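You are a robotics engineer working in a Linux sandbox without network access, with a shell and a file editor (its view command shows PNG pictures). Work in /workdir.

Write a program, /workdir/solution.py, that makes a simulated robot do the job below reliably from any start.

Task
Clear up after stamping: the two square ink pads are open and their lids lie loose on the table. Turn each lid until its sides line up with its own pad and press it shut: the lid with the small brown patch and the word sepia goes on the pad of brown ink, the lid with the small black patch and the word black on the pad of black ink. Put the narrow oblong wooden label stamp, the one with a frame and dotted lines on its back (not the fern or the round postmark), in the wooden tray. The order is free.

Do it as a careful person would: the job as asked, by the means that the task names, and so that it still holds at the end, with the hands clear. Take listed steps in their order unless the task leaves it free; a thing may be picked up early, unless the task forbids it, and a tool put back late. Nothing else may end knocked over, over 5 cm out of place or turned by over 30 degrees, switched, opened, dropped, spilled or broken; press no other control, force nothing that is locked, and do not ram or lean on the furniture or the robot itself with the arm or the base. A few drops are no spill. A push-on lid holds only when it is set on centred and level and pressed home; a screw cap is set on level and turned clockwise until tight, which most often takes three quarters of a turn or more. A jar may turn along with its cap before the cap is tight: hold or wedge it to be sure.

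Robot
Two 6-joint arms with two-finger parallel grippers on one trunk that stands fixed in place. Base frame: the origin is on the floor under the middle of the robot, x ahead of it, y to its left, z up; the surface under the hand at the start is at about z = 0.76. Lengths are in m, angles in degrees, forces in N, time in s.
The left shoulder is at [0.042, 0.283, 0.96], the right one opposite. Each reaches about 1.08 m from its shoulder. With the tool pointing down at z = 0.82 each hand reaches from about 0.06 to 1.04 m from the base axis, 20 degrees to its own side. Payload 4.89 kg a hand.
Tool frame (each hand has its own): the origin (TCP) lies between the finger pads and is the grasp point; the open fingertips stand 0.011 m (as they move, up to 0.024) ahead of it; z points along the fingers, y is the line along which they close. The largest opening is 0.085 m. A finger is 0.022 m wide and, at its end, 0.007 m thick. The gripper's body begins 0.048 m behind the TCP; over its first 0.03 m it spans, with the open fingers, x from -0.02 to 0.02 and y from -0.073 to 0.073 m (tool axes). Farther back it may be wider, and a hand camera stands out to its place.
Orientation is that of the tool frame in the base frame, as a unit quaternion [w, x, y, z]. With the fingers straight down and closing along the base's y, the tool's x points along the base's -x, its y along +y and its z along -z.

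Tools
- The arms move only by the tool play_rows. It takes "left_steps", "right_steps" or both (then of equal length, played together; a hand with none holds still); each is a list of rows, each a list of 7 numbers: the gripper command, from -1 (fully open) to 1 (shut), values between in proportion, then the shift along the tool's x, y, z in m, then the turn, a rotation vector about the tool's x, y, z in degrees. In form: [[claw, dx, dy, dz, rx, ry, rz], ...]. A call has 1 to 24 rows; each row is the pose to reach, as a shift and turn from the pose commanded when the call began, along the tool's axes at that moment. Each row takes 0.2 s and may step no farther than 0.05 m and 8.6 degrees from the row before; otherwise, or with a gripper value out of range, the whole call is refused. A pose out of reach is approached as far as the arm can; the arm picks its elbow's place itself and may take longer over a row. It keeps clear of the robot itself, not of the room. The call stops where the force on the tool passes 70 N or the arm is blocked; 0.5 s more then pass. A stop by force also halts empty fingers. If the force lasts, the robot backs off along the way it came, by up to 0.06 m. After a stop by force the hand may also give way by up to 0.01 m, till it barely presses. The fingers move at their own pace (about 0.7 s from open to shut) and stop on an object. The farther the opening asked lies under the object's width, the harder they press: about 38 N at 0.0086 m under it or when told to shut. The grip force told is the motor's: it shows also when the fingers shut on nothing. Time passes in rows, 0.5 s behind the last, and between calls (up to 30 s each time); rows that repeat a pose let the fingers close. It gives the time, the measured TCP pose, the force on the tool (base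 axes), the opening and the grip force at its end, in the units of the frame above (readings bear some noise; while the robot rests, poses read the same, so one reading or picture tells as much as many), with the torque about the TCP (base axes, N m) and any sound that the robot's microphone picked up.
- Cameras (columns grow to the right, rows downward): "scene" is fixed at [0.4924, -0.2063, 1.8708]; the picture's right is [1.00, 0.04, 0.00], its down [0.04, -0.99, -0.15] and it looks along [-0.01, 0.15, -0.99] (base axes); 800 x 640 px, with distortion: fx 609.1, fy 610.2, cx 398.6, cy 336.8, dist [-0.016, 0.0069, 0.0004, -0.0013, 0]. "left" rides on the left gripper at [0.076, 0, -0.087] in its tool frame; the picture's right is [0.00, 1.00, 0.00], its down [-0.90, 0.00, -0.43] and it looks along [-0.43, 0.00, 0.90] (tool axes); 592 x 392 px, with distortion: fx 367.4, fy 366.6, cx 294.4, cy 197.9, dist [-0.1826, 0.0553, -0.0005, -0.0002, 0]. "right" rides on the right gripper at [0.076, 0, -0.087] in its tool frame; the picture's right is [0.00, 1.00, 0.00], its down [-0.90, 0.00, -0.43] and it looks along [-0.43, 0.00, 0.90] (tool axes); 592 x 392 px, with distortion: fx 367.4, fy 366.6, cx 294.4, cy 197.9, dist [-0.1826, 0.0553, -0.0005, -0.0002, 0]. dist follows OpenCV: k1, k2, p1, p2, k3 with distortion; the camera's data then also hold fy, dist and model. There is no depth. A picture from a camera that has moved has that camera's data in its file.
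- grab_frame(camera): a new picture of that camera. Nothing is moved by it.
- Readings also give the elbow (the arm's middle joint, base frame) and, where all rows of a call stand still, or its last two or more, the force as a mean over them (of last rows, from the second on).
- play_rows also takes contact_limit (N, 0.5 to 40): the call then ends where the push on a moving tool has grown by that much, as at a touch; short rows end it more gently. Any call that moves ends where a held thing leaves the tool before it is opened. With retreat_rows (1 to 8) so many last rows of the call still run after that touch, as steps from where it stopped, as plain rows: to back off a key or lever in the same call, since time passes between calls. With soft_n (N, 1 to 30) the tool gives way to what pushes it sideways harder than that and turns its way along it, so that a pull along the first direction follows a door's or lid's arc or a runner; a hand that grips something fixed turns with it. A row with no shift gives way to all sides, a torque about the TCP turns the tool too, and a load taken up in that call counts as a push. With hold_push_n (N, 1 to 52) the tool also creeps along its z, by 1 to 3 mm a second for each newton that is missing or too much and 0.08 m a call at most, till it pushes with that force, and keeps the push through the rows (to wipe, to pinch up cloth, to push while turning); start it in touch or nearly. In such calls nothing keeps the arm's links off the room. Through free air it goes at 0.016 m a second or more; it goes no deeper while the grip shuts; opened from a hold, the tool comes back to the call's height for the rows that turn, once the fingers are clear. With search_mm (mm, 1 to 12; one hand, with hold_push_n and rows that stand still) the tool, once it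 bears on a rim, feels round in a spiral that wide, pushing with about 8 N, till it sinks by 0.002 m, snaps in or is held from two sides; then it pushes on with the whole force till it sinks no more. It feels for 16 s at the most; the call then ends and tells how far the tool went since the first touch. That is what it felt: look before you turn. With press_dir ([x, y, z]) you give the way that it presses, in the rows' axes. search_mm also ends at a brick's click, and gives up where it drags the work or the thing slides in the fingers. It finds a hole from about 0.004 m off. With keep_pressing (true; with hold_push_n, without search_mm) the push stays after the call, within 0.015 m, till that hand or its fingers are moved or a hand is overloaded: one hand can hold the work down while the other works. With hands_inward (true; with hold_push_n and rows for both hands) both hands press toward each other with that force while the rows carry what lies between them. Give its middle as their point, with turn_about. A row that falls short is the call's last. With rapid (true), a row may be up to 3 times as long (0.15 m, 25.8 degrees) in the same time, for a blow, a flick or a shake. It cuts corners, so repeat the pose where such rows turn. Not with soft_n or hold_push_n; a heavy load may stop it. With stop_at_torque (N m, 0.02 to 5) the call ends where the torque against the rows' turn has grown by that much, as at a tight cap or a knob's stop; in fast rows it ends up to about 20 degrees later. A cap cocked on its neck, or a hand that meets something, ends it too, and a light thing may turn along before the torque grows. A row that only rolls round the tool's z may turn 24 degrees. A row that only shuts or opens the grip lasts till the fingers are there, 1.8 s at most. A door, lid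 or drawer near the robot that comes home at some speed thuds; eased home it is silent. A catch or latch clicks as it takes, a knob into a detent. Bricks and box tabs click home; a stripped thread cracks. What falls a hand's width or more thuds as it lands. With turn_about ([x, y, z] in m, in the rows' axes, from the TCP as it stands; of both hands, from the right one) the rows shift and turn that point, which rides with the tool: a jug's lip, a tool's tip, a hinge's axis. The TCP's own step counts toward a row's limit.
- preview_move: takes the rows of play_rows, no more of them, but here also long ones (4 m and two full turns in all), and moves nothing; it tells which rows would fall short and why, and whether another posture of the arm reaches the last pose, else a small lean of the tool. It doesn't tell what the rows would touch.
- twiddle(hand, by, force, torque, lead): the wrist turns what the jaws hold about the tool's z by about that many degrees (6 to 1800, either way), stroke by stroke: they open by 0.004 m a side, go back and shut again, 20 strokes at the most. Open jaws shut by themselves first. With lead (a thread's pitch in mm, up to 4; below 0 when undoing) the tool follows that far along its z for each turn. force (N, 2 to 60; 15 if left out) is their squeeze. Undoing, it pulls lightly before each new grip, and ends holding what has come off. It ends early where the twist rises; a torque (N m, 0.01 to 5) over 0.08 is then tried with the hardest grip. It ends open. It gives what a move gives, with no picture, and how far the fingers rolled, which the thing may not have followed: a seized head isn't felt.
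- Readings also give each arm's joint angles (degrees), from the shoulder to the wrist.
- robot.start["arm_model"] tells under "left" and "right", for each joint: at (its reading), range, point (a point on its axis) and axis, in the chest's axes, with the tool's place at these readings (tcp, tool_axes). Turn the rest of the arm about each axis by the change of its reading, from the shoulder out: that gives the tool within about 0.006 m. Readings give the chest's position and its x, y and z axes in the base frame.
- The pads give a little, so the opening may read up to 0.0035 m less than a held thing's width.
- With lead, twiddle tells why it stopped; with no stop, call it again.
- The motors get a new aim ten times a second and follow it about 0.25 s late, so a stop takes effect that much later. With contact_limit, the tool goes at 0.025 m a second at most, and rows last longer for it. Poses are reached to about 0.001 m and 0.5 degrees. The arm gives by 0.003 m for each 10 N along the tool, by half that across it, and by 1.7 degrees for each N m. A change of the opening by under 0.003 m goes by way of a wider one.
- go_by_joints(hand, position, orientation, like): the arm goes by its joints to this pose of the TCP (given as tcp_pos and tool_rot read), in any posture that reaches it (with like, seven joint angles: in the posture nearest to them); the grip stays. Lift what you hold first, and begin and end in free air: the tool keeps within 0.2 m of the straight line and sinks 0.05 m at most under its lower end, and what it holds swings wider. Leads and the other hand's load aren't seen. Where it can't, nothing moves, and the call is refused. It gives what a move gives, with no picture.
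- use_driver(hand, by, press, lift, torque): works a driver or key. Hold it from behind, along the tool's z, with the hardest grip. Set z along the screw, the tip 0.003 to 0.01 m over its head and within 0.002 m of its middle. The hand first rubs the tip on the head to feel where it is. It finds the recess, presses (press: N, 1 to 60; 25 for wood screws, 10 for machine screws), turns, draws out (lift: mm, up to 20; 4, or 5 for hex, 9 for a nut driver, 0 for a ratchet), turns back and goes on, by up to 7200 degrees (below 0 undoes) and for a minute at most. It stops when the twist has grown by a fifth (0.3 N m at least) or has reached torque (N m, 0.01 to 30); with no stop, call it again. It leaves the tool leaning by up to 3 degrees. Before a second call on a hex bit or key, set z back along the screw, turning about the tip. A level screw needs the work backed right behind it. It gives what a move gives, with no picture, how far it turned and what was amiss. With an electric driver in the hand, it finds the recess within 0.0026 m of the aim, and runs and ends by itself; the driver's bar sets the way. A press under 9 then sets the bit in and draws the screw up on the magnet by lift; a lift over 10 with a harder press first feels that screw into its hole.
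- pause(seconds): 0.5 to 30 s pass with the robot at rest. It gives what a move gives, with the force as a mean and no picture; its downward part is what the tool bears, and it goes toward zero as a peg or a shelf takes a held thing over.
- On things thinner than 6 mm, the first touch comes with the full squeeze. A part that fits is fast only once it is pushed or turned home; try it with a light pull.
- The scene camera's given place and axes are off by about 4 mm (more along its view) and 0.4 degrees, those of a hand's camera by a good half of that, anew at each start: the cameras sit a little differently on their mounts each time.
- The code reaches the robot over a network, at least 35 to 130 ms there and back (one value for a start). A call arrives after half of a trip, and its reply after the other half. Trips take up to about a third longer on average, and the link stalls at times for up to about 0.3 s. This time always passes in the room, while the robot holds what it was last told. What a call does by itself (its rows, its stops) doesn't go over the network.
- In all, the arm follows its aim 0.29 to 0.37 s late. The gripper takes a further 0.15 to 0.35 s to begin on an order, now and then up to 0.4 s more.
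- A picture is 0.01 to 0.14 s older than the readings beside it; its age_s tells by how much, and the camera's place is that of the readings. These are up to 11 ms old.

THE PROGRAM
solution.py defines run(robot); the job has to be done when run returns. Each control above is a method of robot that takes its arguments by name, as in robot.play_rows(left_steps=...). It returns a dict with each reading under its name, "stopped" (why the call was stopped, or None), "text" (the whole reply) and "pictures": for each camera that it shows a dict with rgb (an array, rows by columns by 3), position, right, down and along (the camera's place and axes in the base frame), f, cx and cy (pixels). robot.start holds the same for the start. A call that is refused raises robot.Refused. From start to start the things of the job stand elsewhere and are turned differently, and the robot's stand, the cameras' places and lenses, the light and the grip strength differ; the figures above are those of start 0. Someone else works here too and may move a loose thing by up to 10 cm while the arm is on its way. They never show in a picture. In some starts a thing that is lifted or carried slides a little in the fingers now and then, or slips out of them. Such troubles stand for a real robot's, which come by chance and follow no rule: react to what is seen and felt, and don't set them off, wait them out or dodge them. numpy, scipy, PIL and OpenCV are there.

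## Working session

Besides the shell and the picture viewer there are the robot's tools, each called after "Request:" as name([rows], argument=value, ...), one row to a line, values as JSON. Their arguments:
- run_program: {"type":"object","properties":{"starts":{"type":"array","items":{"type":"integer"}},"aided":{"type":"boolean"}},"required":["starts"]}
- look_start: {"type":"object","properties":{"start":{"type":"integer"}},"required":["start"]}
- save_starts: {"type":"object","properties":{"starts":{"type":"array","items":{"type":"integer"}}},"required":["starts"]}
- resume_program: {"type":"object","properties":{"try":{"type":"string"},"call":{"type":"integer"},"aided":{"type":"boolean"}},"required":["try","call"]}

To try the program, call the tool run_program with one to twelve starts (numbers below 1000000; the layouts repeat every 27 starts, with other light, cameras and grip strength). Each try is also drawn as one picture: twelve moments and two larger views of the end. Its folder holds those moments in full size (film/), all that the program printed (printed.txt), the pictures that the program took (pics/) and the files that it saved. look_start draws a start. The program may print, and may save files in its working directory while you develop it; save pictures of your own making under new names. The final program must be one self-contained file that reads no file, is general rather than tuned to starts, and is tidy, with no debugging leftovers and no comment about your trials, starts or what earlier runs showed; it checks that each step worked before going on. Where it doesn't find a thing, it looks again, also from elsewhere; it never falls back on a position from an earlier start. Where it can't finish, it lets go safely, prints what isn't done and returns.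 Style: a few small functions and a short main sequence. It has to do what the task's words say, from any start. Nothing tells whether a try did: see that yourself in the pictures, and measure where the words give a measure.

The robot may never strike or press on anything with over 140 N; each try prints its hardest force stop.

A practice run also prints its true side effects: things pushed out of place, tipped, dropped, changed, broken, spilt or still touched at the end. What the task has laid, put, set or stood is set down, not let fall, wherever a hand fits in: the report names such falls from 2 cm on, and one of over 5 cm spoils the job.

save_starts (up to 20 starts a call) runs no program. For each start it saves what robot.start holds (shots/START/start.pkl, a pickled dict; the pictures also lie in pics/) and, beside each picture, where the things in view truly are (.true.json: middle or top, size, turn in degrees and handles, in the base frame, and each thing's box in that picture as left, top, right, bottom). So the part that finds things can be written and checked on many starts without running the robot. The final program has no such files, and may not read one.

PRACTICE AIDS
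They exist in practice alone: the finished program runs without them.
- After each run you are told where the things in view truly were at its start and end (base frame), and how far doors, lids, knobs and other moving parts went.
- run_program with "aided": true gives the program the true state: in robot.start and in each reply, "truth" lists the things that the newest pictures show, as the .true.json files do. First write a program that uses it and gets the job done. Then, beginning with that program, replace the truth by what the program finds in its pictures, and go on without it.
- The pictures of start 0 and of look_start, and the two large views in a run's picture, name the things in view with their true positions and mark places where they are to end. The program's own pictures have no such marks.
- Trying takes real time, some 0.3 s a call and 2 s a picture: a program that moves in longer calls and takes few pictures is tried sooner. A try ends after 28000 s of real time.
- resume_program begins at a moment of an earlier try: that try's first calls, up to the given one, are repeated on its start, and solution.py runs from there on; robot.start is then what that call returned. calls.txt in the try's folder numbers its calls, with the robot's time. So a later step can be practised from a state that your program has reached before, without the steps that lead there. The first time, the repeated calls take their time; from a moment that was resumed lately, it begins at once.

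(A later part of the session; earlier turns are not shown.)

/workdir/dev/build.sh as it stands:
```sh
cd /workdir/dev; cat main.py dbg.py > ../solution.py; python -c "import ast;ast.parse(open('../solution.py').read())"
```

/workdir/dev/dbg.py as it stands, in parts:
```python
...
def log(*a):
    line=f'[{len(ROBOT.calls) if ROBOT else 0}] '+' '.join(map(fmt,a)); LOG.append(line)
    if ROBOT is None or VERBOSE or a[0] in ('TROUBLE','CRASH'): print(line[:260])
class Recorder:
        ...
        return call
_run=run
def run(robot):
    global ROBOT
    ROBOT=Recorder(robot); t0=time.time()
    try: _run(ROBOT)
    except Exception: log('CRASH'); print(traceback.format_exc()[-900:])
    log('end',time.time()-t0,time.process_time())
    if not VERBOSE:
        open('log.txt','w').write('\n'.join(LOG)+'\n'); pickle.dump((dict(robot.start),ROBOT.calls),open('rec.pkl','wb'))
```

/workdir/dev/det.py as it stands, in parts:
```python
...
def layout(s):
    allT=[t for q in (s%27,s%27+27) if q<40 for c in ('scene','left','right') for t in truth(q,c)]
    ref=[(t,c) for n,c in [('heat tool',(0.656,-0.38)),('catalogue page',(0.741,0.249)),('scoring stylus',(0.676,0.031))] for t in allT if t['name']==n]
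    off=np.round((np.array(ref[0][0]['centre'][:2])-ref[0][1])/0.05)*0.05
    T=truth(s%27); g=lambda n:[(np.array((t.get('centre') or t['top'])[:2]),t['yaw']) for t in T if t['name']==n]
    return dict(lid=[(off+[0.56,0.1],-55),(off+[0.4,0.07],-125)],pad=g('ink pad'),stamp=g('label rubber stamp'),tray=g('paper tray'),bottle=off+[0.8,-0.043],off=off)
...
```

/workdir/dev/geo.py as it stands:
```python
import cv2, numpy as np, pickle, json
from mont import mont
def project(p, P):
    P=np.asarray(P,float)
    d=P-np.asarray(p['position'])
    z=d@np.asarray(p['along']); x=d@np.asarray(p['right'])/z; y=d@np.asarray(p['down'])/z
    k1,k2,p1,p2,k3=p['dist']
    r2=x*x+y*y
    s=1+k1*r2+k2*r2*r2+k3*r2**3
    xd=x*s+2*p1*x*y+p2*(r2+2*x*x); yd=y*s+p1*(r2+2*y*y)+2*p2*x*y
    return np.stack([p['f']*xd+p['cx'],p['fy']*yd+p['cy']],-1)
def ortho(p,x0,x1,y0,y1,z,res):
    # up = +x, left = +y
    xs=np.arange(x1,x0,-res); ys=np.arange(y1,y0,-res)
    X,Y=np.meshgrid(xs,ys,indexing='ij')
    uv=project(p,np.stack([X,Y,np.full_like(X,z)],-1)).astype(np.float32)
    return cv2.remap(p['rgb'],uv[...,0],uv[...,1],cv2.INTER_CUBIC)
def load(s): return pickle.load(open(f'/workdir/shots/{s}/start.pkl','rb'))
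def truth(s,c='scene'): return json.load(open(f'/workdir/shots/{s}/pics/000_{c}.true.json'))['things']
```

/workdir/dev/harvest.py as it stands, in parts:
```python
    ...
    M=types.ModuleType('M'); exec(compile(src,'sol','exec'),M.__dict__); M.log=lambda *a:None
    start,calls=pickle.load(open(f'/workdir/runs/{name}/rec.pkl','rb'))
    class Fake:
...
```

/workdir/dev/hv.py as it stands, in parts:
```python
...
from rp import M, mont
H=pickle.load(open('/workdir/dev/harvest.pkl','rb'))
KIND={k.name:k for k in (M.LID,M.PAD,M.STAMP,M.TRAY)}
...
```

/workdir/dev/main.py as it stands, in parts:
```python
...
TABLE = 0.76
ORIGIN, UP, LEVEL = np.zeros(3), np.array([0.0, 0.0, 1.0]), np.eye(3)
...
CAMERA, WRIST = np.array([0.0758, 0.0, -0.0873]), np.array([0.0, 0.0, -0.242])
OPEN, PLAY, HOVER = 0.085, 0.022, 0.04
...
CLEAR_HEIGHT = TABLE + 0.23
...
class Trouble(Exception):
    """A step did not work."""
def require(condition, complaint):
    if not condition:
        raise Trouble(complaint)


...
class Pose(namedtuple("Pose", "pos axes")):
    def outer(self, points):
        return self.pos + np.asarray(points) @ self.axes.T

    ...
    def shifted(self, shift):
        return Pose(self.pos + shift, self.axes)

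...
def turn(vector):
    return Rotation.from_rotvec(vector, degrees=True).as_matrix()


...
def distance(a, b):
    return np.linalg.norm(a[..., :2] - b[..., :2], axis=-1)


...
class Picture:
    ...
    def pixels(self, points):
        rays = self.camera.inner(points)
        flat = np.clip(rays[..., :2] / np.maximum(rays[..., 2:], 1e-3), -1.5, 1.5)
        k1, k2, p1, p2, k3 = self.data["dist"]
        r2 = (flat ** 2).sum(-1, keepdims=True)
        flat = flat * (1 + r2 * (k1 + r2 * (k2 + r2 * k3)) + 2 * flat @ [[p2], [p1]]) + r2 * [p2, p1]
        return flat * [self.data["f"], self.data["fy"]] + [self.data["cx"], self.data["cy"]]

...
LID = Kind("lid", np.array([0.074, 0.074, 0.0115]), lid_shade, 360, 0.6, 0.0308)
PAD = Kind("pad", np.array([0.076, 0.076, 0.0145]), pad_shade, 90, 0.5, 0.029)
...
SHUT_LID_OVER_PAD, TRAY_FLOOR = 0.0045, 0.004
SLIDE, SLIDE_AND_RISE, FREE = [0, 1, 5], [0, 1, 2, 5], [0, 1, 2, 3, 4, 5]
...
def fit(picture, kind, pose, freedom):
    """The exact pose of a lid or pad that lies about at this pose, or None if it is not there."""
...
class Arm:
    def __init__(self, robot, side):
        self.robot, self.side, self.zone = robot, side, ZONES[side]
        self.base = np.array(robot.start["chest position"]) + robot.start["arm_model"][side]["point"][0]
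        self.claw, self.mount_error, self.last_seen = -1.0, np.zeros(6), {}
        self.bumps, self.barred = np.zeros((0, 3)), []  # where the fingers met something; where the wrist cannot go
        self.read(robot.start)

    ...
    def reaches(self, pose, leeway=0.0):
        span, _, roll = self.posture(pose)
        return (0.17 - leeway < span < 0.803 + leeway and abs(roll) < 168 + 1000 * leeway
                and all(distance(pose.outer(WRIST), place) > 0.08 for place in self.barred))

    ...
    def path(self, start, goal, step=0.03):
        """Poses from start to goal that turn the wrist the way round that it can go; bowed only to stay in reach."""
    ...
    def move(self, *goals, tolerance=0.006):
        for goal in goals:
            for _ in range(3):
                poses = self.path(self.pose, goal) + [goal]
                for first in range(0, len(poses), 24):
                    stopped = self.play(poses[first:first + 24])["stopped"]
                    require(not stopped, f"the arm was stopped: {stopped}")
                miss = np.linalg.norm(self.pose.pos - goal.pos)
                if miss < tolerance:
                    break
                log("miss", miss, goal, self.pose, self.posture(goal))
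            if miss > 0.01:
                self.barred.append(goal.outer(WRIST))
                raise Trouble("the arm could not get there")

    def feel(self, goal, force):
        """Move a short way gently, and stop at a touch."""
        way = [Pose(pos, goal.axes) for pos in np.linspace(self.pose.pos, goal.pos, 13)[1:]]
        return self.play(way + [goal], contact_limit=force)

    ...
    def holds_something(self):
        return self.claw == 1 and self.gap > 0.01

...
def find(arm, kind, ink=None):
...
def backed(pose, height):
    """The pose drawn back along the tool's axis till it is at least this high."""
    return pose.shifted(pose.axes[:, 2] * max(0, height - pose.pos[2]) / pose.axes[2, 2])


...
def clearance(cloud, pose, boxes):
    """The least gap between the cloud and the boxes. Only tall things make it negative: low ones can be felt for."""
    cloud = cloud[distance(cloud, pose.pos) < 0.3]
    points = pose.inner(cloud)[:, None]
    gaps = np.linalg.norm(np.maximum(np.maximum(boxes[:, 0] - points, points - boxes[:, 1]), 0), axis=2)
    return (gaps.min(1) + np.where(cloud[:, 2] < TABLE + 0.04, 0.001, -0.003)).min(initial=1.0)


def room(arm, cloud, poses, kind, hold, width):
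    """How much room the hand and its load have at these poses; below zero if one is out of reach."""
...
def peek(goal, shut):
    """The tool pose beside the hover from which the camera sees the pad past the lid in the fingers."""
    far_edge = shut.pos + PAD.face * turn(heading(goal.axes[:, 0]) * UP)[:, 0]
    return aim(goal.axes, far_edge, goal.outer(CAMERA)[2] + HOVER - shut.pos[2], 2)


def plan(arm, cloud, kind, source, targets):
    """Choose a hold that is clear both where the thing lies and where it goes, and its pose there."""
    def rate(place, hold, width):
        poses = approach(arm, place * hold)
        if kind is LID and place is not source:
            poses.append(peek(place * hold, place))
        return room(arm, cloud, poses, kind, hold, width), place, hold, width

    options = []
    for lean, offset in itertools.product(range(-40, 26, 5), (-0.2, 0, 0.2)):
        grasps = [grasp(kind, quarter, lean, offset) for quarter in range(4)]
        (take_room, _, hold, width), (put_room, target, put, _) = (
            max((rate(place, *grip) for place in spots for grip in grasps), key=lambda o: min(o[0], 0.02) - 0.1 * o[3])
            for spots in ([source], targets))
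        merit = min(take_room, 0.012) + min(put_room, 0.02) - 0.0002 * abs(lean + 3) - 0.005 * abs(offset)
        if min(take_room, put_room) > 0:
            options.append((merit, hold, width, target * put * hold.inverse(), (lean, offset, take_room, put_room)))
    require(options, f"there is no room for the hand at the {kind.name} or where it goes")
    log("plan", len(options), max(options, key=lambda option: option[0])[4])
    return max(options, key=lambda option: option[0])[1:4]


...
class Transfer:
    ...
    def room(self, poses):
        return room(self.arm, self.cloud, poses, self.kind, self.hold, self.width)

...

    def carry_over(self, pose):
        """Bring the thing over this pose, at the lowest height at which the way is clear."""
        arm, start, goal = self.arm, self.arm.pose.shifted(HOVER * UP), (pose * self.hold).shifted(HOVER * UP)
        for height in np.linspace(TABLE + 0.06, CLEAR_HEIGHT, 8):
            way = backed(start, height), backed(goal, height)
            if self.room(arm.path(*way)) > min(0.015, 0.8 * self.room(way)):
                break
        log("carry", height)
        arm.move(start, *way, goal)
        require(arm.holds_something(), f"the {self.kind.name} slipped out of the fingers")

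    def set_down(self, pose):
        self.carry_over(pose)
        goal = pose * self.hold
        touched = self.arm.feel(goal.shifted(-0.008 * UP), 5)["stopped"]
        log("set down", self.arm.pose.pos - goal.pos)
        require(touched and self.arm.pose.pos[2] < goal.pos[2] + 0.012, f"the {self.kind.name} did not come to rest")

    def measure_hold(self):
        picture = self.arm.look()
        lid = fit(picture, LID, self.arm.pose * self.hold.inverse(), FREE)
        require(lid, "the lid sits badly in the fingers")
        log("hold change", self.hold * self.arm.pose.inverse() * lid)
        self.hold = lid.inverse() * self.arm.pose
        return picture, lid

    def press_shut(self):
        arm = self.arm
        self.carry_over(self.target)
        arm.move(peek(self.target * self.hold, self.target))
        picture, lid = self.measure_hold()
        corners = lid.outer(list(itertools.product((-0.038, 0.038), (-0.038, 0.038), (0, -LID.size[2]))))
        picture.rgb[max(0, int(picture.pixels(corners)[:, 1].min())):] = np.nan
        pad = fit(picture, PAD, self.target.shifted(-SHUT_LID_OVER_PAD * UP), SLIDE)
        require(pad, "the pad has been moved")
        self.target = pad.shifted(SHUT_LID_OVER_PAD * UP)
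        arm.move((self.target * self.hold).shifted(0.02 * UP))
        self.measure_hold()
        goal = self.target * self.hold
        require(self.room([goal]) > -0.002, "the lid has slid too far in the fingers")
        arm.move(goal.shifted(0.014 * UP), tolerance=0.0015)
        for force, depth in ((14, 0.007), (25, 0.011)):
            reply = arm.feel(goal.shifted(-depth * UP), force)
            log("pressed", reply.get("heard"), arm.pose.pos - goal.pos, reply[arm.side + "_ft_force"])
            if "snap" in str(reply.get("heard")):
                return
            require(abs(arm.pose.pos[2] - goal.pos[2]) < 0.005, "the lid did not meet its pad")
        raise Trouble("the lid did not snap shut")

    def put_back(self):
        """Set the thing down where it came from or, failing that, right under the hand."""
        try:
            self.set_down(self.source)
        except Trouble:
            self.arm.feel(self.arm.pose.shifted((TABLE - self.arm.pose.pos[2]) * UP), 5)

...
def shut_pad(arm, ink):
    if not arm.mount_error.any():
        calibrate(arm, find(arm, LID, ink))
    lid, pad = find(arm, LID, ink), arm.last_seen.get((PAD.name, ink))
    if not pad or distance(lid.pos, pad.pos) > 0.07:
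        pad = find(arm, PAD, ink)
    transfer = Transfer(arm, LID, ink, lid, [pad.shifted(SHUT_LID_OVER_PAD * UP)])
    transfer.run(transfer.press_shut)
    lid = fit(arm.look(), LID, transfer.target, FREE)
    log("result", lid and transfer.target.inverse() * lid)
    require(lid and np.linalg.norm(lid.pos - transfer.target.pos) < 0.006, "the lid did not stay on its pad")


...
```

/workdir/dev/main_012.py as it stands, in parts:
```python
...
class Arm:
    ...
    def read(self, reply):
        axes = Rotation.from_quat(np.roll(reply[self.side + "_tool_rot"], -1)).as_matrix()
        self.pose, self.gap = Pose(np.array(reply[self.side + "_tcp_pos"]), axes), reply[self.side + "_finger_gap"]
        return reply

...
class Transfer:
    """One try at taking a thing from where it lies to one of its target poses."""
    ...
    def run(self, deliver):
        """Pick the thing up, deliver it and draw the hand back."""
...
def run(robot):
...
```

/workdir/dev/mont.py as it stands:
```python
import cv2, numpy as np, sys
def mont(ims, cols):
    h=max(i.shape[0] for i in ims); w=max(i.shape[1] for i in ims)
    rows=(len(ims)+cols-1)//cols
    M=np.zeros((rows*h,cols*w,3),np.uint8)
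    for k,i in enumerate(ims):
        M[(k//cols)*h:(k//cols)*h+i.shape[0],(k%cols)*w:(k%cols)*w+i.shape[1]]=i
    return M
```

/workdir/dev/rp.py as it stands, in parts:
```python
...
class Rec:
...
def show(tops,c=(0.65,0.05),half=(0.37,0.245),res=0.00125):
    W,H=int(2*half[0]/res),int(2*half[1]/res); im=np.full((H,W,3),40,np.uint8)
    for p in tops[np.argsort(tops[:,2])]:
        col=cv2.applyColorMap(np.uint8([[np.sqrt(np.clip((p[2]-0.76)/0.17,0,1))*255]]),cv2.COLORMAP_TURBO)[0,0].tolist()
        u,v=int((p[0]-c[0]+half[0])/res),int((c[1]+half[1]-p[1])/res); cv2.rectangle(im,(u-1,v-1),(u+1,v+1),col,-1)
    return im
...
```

```bash
cd /workdir/dev && cat > harvest2.py <<'EOF'
"""replay recorded runs with the code they ran, and keep the state at each carry"""
import sys, types, pickle, numpy as np, cv2
cv2.setNumThreads(1)
src=open('/workdir/dev/'+sys.argv[1]).read()
for name in sys.argv[2:]:
    out=[]
    M=types.ModuleType('M'); exec(compile(src,'sol','exec'),M.__dict__); M.log=lambda *a:None
    start,calls=pickle.load(open(f'/workdir/runs/{name}/rec.pkl','rb'))
    class Fake:
        def __init__(s): s.start=start; s.n=0
        def __getattr__(s,nm):
            def call(**k):
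                c=calls[s.n]; assert c[0]==nm,(s.n,nm,c[0]); s.n+=1; return c[2]
            return call
    F=Fake(); co=M.Transfer.carry_over
    def carry(self,pose):
        out.append(dict(run=name,n=F.n,side=self.arm.side,key=self.key,cloud=self.cloud,hold=tuple(self.hold),width=self.width,arm=tuple(self.arm.pose),pose=tuple(pose),source=tuple(self.source))); return co(self,pose)
    M.Transfer.carry_over=carry
    try: M.run(F)
    except Exception as e: print(name,'stopped',repr(e))
    pickle.dump(out,open(f'/workdir/runs/{name}/carries.pkl','wb'))
EOF
export OMP_NUM_THREADS=1 OPENBLAS_NUM_THREADS=1
time (python harvest2.py main_012.py 012_start{3,4,5,7,8,9} & python harvest2.py main_012.py 012_start{11,12,18,19,23,24}; wait)
```

```text
real	7m15.738s
user	12m36.229s
sys	0m25.010s
```

```bash
cd /workdir/dev && python - <<'EOF'
s=open('main.py').read()
def rep(a,b):
    global s
    assert s.count(a)==1,(s.count(a),a); s=s.replace(a,b)
a=s.index('    def carry_over('); b=s.index('    def set_down(')
s=s[:a]+'''    def route(self, start, goal):
        """Stops on the lowest clear way between two poses: straight or, if that gives more room, by a corner."""
        def merit(stops):
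            rooms = np.array([self.room([pose]) for leg in map(self.arm.path, stops, stops[1:]) for pose in leg])
            clear = rooms.min() > min(0.015, 0.8 * self.room([stops[0], stops[-1]]))
            return clear, -np.maximum(0.03 - rooms, 0).sum() - 0.002 * len(rooms)

        corners = [goal.shifted(turn(angle * UP)[:, 0] * size) for angle in range(0, 360, 30) for size in (0.08, 0.15)]
        for height in np.linspace(TABLE + 0.06, CLEAR_HEIGHT, 6):
            ways = [[backed(pose, height) for pose in way]
                    for way in [(start, goal)] + [(start, corner, goal) for corner in corners]]
            best = ways[0] if merit(ways[0])[0] else max(ways, key=merit)
            if merit(best)[0]:
                return best
        return ways[0]

    def carry_over(self, pose):
        arm, start, goal = self.arm, self.arm.pose.shifted(HOVER * UP), (pose * self.hold).shifted(HOVER * UP)
        stops = self.route(start, goal)
        log("carry", stops[0].pos[2], len(stops))
        arm.move(start, *stops, goal)
        require(arm.holds_something(), f"the {self.kind.name} slipped out of the fingers")

'''+s[b:]
rep('''        self.bumps, self.barred = np.zeros((0, 3)), []  # where the fingers met something; where the wrist cannot go
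''','''        self.bumps = np.zeros((0, 3))                   # where the fingers have met something
        self.barred = [(self.base * (1, -1, 1), 0.31)]  # circles that the wrist must keep out of
''')
rep("all(distance(pose.outer(WRIST), place) > 0.08 for place in self.barred)","all(distance(pose.outer(WRIST), centre) > radius - leeway for centre, radius in self.barred)")
rep("self.barred.append(goal.outer(WRIST))","self.barred.append((goal.outer(WRIST), 0.08))")
rep('''    lid, pad = find(arm, LID, ink), arm.last_seen.get((PAD.name, ink))
    if not pad or distance(lid.pos, pad.pos) > 0.07:
        pad = find(arm, PAD, ink)
''','''    lid, pad = find(arm, LID, ink), arm.last_seen.get((PAD.name, ink))
    if not pad or distance(lid.pos, pad.pos) > 0.11:  # a lid that lies nearer may hide the pad
        pad = find(arm, PAD, ink)
''')
open('main.py','w').write(s)
EOF
cat > t9.py <<'EOF'
from rp import *
from det import layout
from geo import truth
import glob,os,time,sys
print([t for q in range(27) for t in truth(q) if t['name']=='glue bottle'][0])
def bottle(s):
    c=layout(s)['bottle']; return np.array([[c[0]+r*np.cos(a),c[1]+r*np.sin(a),z] for z in np.arange(0.762,0.93,0.004) for r in [0.021 if z<0.885 else 0.012 if z<0.905 else 0.005] for a in np.arange(0,6.28,0.4)])
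ims=[]
for f in sorted(glob.glob(f'/workdir/runs/{sys.argv[1]}_*/carries.pkl')):
    name=f.split('/')[-2]; R=Rec(name); s=int(name.split('start')[1]); B=bottle(s)
    for c in pickle.load(open(f,'rb')):
        t=M.Transfer.__new__(M.Transfer); t.arm=M.Arm(R,c['side']); t.kind=M.LID if c['key'][1] else M.STAMP; t.cloud=c['cloud']; t.hold=M.Pose(*c['hold']); t.width=c['width']
        a=M.Pose(*c['arm']).shifted(0.04*M.UP); g=(M.Pose(*c['pose'])*t.hold).shifted(0.04*M.UP)
        t0=time.time(); stops=t.route(a,g); dt=time.time()-t0
        poses=[p for x,y in zip([a]+stops,stops+[g]) for p in t.arm.path(x,y,0.01)]
        true=M.room(t.arm,B,poses,t.kind,t.hold,t.width); tend=M.room(t.arm,B,[g.shifted(-0.04*M.UP),g],t.kind,t.hold,t.width)
        if c['key'][1]=='brown' or len(stops)>2 or stops[0].pos[2]>0.83:
            print(name,c['key'],round(stops[0].pos[2],3),len(stops),'room %.3f end %.3f | true %.3f end %.3f | %.1fs'%(t.room(poses),t.room([g]),true+0.003,tend+0.003,dt))
            im=show(t.cloud,res=0.0017); px=lambda p:(int((p[0]-0.65+0.37)/0.0017),int((0.05+0.245-p[1])/0.0017))
            for p in poses: cv2.circle(im,px(p.pos),1,(255,255,255),-1); cv2.circle(im,px(p.outer(M.CAMERA)),1,(0,255,255),-1)
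            cv2.putText(im,name,(3,14),0,0.5,(0,255,0),1); ims.append(im)
cv2.imwrite('m0.png',mont(ims,4))
EOF
time python t9.py 012
```

```text
{'name': 'glue bottle', 'centre': [0.8, -0.043, 0.845], 'size': [0.04, 0.04, 0.166], 'yaw': -90.0, 'tilt': 0, 'foot_top_z': [0.762, 0.928], 'box': [390, 496, 414, 521]}
012_start11 ('lid', 'brown') 0.82 3 room 0.021 end 0.021 | true 0.023 end 0.023 | 3.0s
012_start12 ('label stamp', None) 0.833 2 room 0.024 end 0.043 | true 1.003 end 1.003 | 0.0s
012_start12 ('lid', 'brown') 0.82 3 room 0.020 end 0.020 | true 0.021 end 0.021 | 3.2s
012_start18 ('label stamp', None) 0.831 2 room 0.019 end 0.052 | true 1.003 end 1.003 | 0.1s
012_start18 ('lid', 'brown') 0.82 3 room 0.027 end 0.039 | true 0.030 end 0.051 | 3.6s
012_start19 ('label stamp', None) 0.832 2 room 0.023 end 0.049 | true 1.003 end 1.003 | 0.1s
012_start19 ('lid', 'brown') 0.82 3 room 0.024 end 0.028 | true 0.026 end 0.028 | 3.9s
012_start23 ('label stamp', None) 0.832 2 room 0.023 end 0.050 | true 1.003 end 1.003 | 0.1s
012_start23 ('lid', 'brown') 0.82 3 room 0.002 end 0.002 | true 0.004 end 0.004 | 3.7s
012_start24 ('lid', 'brown') 0.821 3 room 0.023 end 0.023 | true 0.020 end 0.020 | 2.9s
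012_start3 ('label stamp', None) 0.832 2 room 0.024 end 0.044 | true 1.003 end 1.003 | 0.1s
012_start3 ('label stamp', None) 0.831 2 room 0.027 end 0.046 | true 1.003 end 1.003 | 0.1s
012_start3 ('lid', 'brown') 0.82 3 room 0.019 end 0.019 | true 0.018 end 0.013 | 2.1s
012_start4 ('label stamp', None) 0.83 2 room 0.022 end 0.048 | true 1.003 end 1.003 | 0.1s
012_start4 ('lid', 'brown') 0.82 3 room 0.022 end 0.023 | true 0.023 end 0.023 | 3.3s
012_start5 ('label stamp', None) 0.831 2 room 0.023 end 0.053 | true 1.003 end 1.003 | 0.1s
012_start5 ('lid', 'brown') 0.82 3 room 0.014 end 0.014 | true 0.016 end 0.016 | 2.5s
012_start7 ('label stamp', None) 0.831 2 room 0.024 end 0.044 | true 1.003 end 1.003 | 0.1s
012_start7 ('lid', 'brown') 0.82 3 room 0.016 end 0.016 | true 0.015 end 0.015 | 2.6s
012_start8 ('label stamp', None) 0.831 2 room 0.023 end 0.053 | true 1.003 end 1.003 | 0.1s
012_start8 ('lid', 'brown') 0.82 3 room 0.020 end 0.020 | true 0.021 end 0.021 | 3.7s
012_start8 ('lid', 'brown') 0.82 3 room 0.019 end 0.019 | true 0.017 end 0.017 | 1.9s
012_start9 ('lid', 'brown') 0.82 3 room 0.020 end 0.020 | true 0.018 end 0.018 | 2.8s
real	3m20.125s
user	3m14.452s
sys	0m1.294s
```

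View /workdir/dev/m0.png

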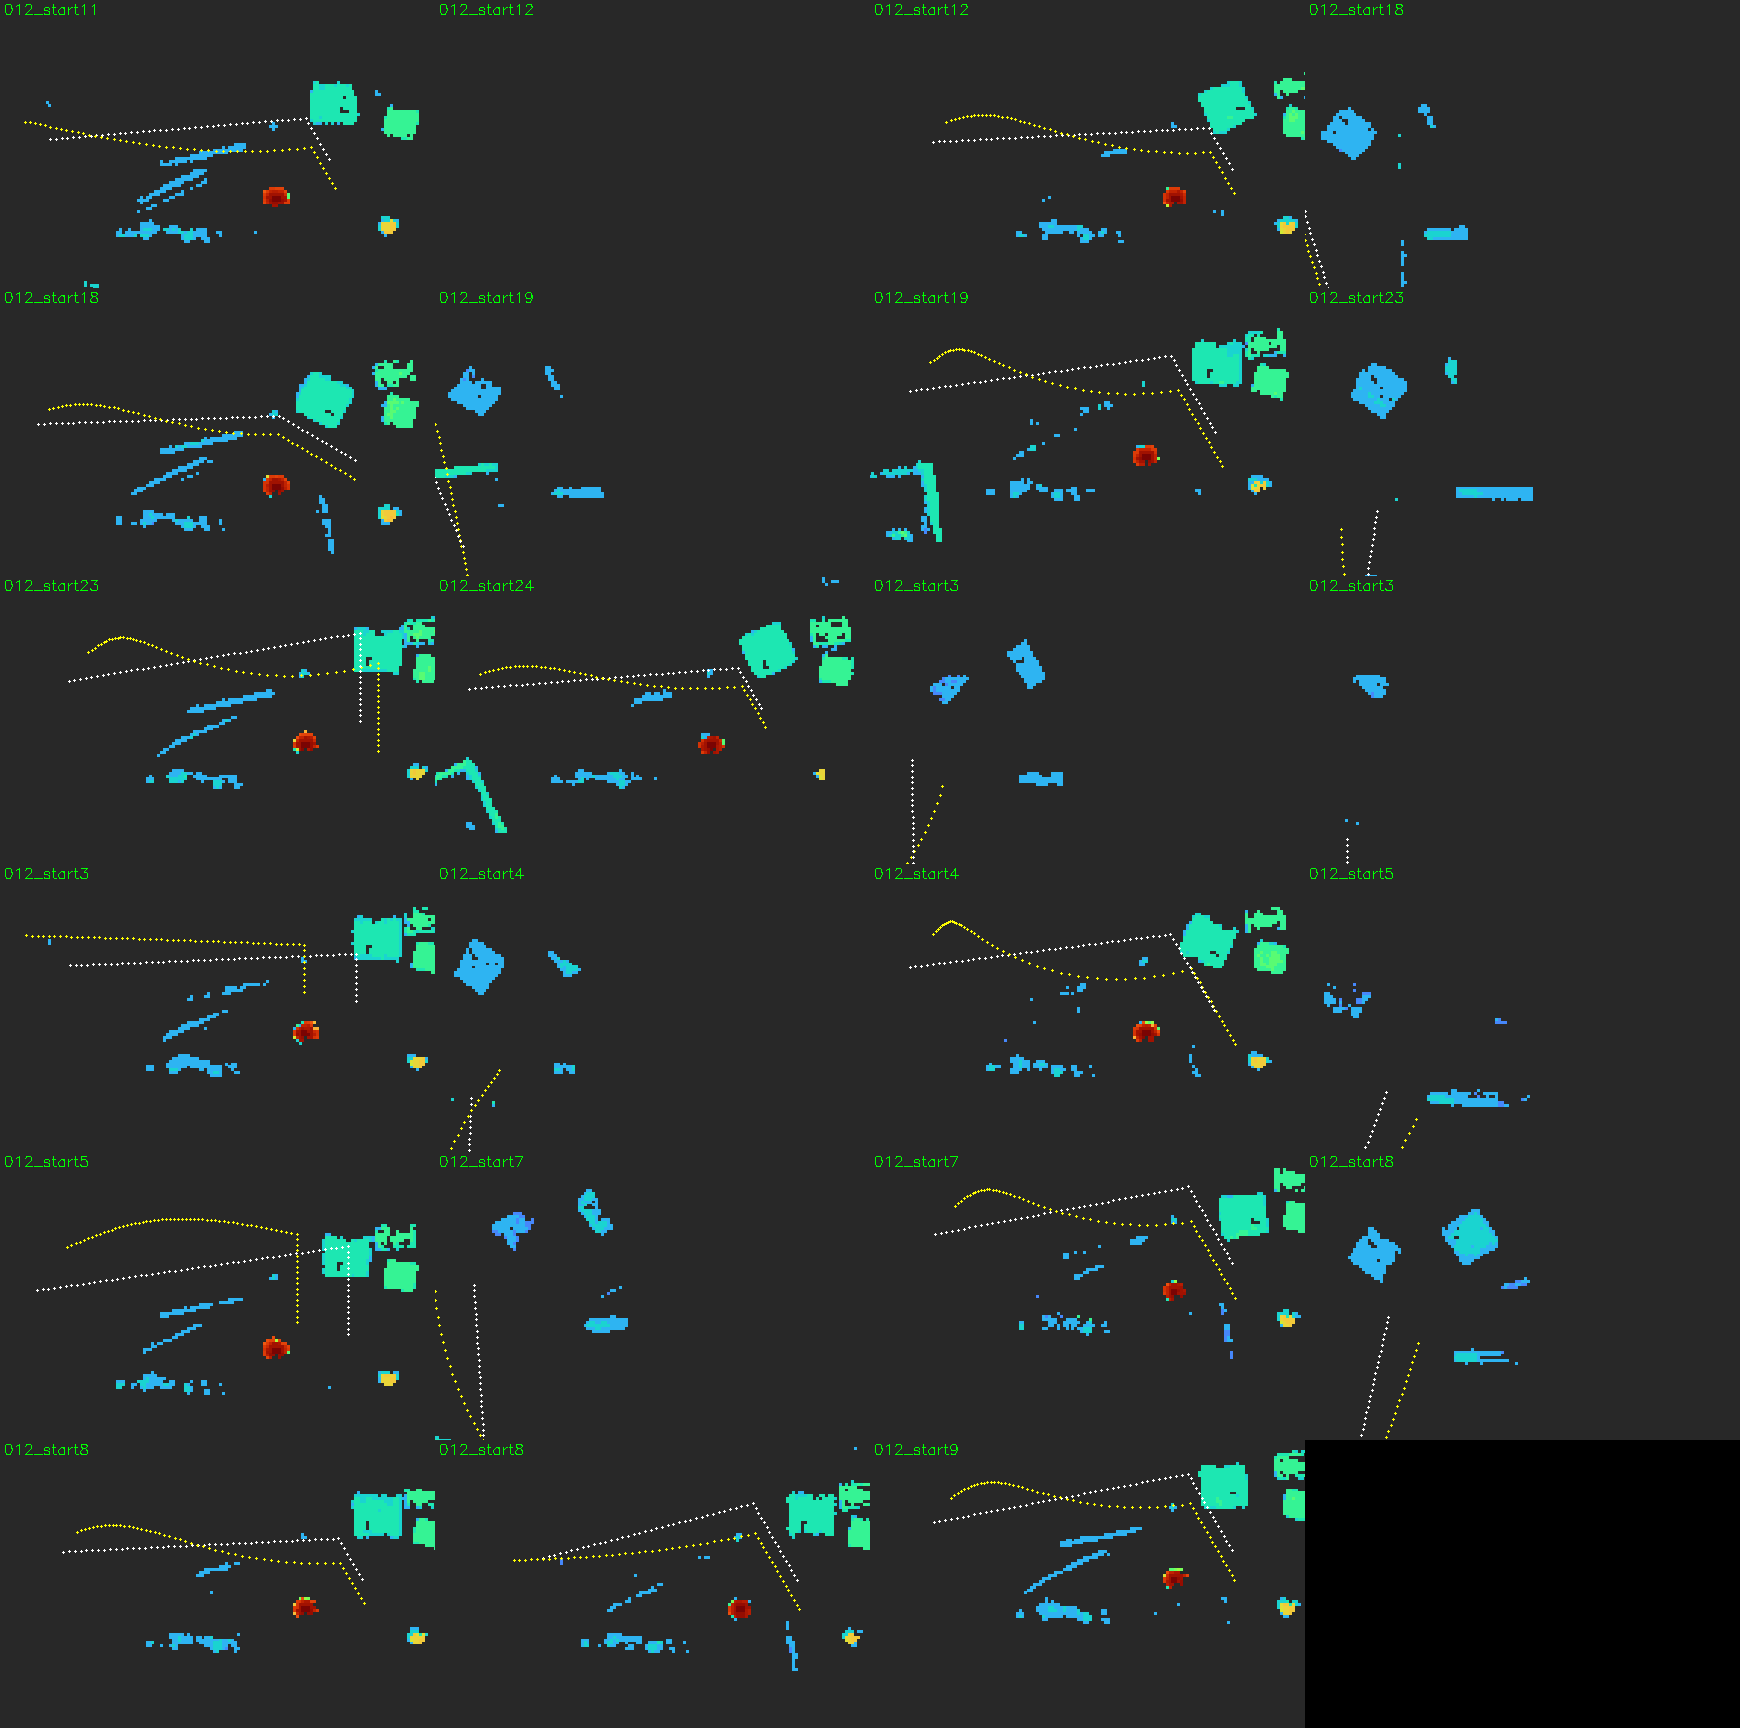

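```bash
cd /workdir/dev && python - <<'EOF'
s=open('main.py').read()
def rep(a,b):
    global s
    assert s.count(a)==1,(s.count(a),a); s=s.replace(a,b)
rep("np.where(cloud[:, 2] < TABLE + 0.04, 0.001, -0.003)","np.where(cloud[:, 2] < TABLE + 0.04, 0.003, -0.001)")
rep("key=lambda o: min(o[0], 0.02) - 0.1 * o[3]","key=lambda o: min(o[0], 0.022) - 0.1 * o[3]")
rep("min(take_room, 0.012) + min(put_room, 0.02)","min(take_room, 0.014) + min(put_room, 0.022)")
rep("min(0.015, 0.8 * self.room([stops[0], stops[-1]]))","min(0.017, 0.8 * self.room([stops[0], stops[-1]]))")
a=s.index('    def press_shut('); b=s.index('    def put_back(')
s=s[:a]+'''    def check_pad(self):
        """Look past the lid at the pad, and set the target by where it lies."""
        self.arm.move(peek(self.target * self.hold, self.target))
        picture, lid = self.measure_hold()
        corners = lid.outer(list(itertools.product((-0.038, 0.038), (-0.038, 0.038), (0, -LID.size[2]))))
        picture.rgb[max(0, int(picture.pixels(corners)[:, 1].min())):] = np.nan
        pad = fit(picture, PAD, self.target.shifted(-SHUT_LID_OVER_PAD * UP), SLIDE)
        require(pad, "the pad has been moved")
        self.target = pad.shifted(SHUT_LID_OVER_PAD * UP)

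    def line_up(self, height):
        goal = self.target * self.hold
        require(self.room([goal, goal.shifted(height * UP)]) > 0, "the lid has slid too far in the fingers")
        self.arm.move(goal.shifted(height * UP), tolerance=0.0015)
        return goal

    def press_shut(self):
        self.carry_over(self.target)
        self.check_pad()
        self.line_up(0.02)
        self.measure_hold()
        goal = self.line_up(0.014)
        for force, depth in ((14, 0.007), (25, 0.011)):
            reply = self.arm.feel(goal.shifted(-depth * UP), force)
            log("pressed", reply.get("heard"), self.arm.pose.pos - goal.pos, reply[self.arm.side + "_ft_force"])
            if "snap" in str(reply.get("heard")):
                return
            require(abs(self.arm.pose.pos[2] - goal.pos[2]) < 0.005, "the lid did not meet its pad")
        raise Trouble("the lid did not snap shut")

'''+s[b:]
open('main.py','w').write(s)
d=open('dbg.py').read()
d=d.replace("_run=run\n","""CARRIES=[]; _co=Transfer.carry_over
def _carry(self,pose):
    CARRIES.append(dict(n=len(ROBOT.calls),side=self.arm.side,key=self.key,cloud=self.cloud,hold=tuple(self.hold),width=self.width,arm=tuple(self.arm.pose),pose=tuple(pose),source=tuple(self.source))); return _co(self,pose)
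Transfer.carry_over=_carry
_run=run
""").replace("open('log.txt','w')","pickle.dump(CARRIES,open('carries.pkl','wb')); open('log.txt','w')")
d=d.replace("print(line[:260])","print(line[:260] if ROBOT is None or VERBOSE else line.replace('the arm was stopped: stopped in ','')[:75])")
open('dbg.py','w').write(d)
EOF
sh build.sh; cp main.py main_013.py
```

```text
(no output)
```

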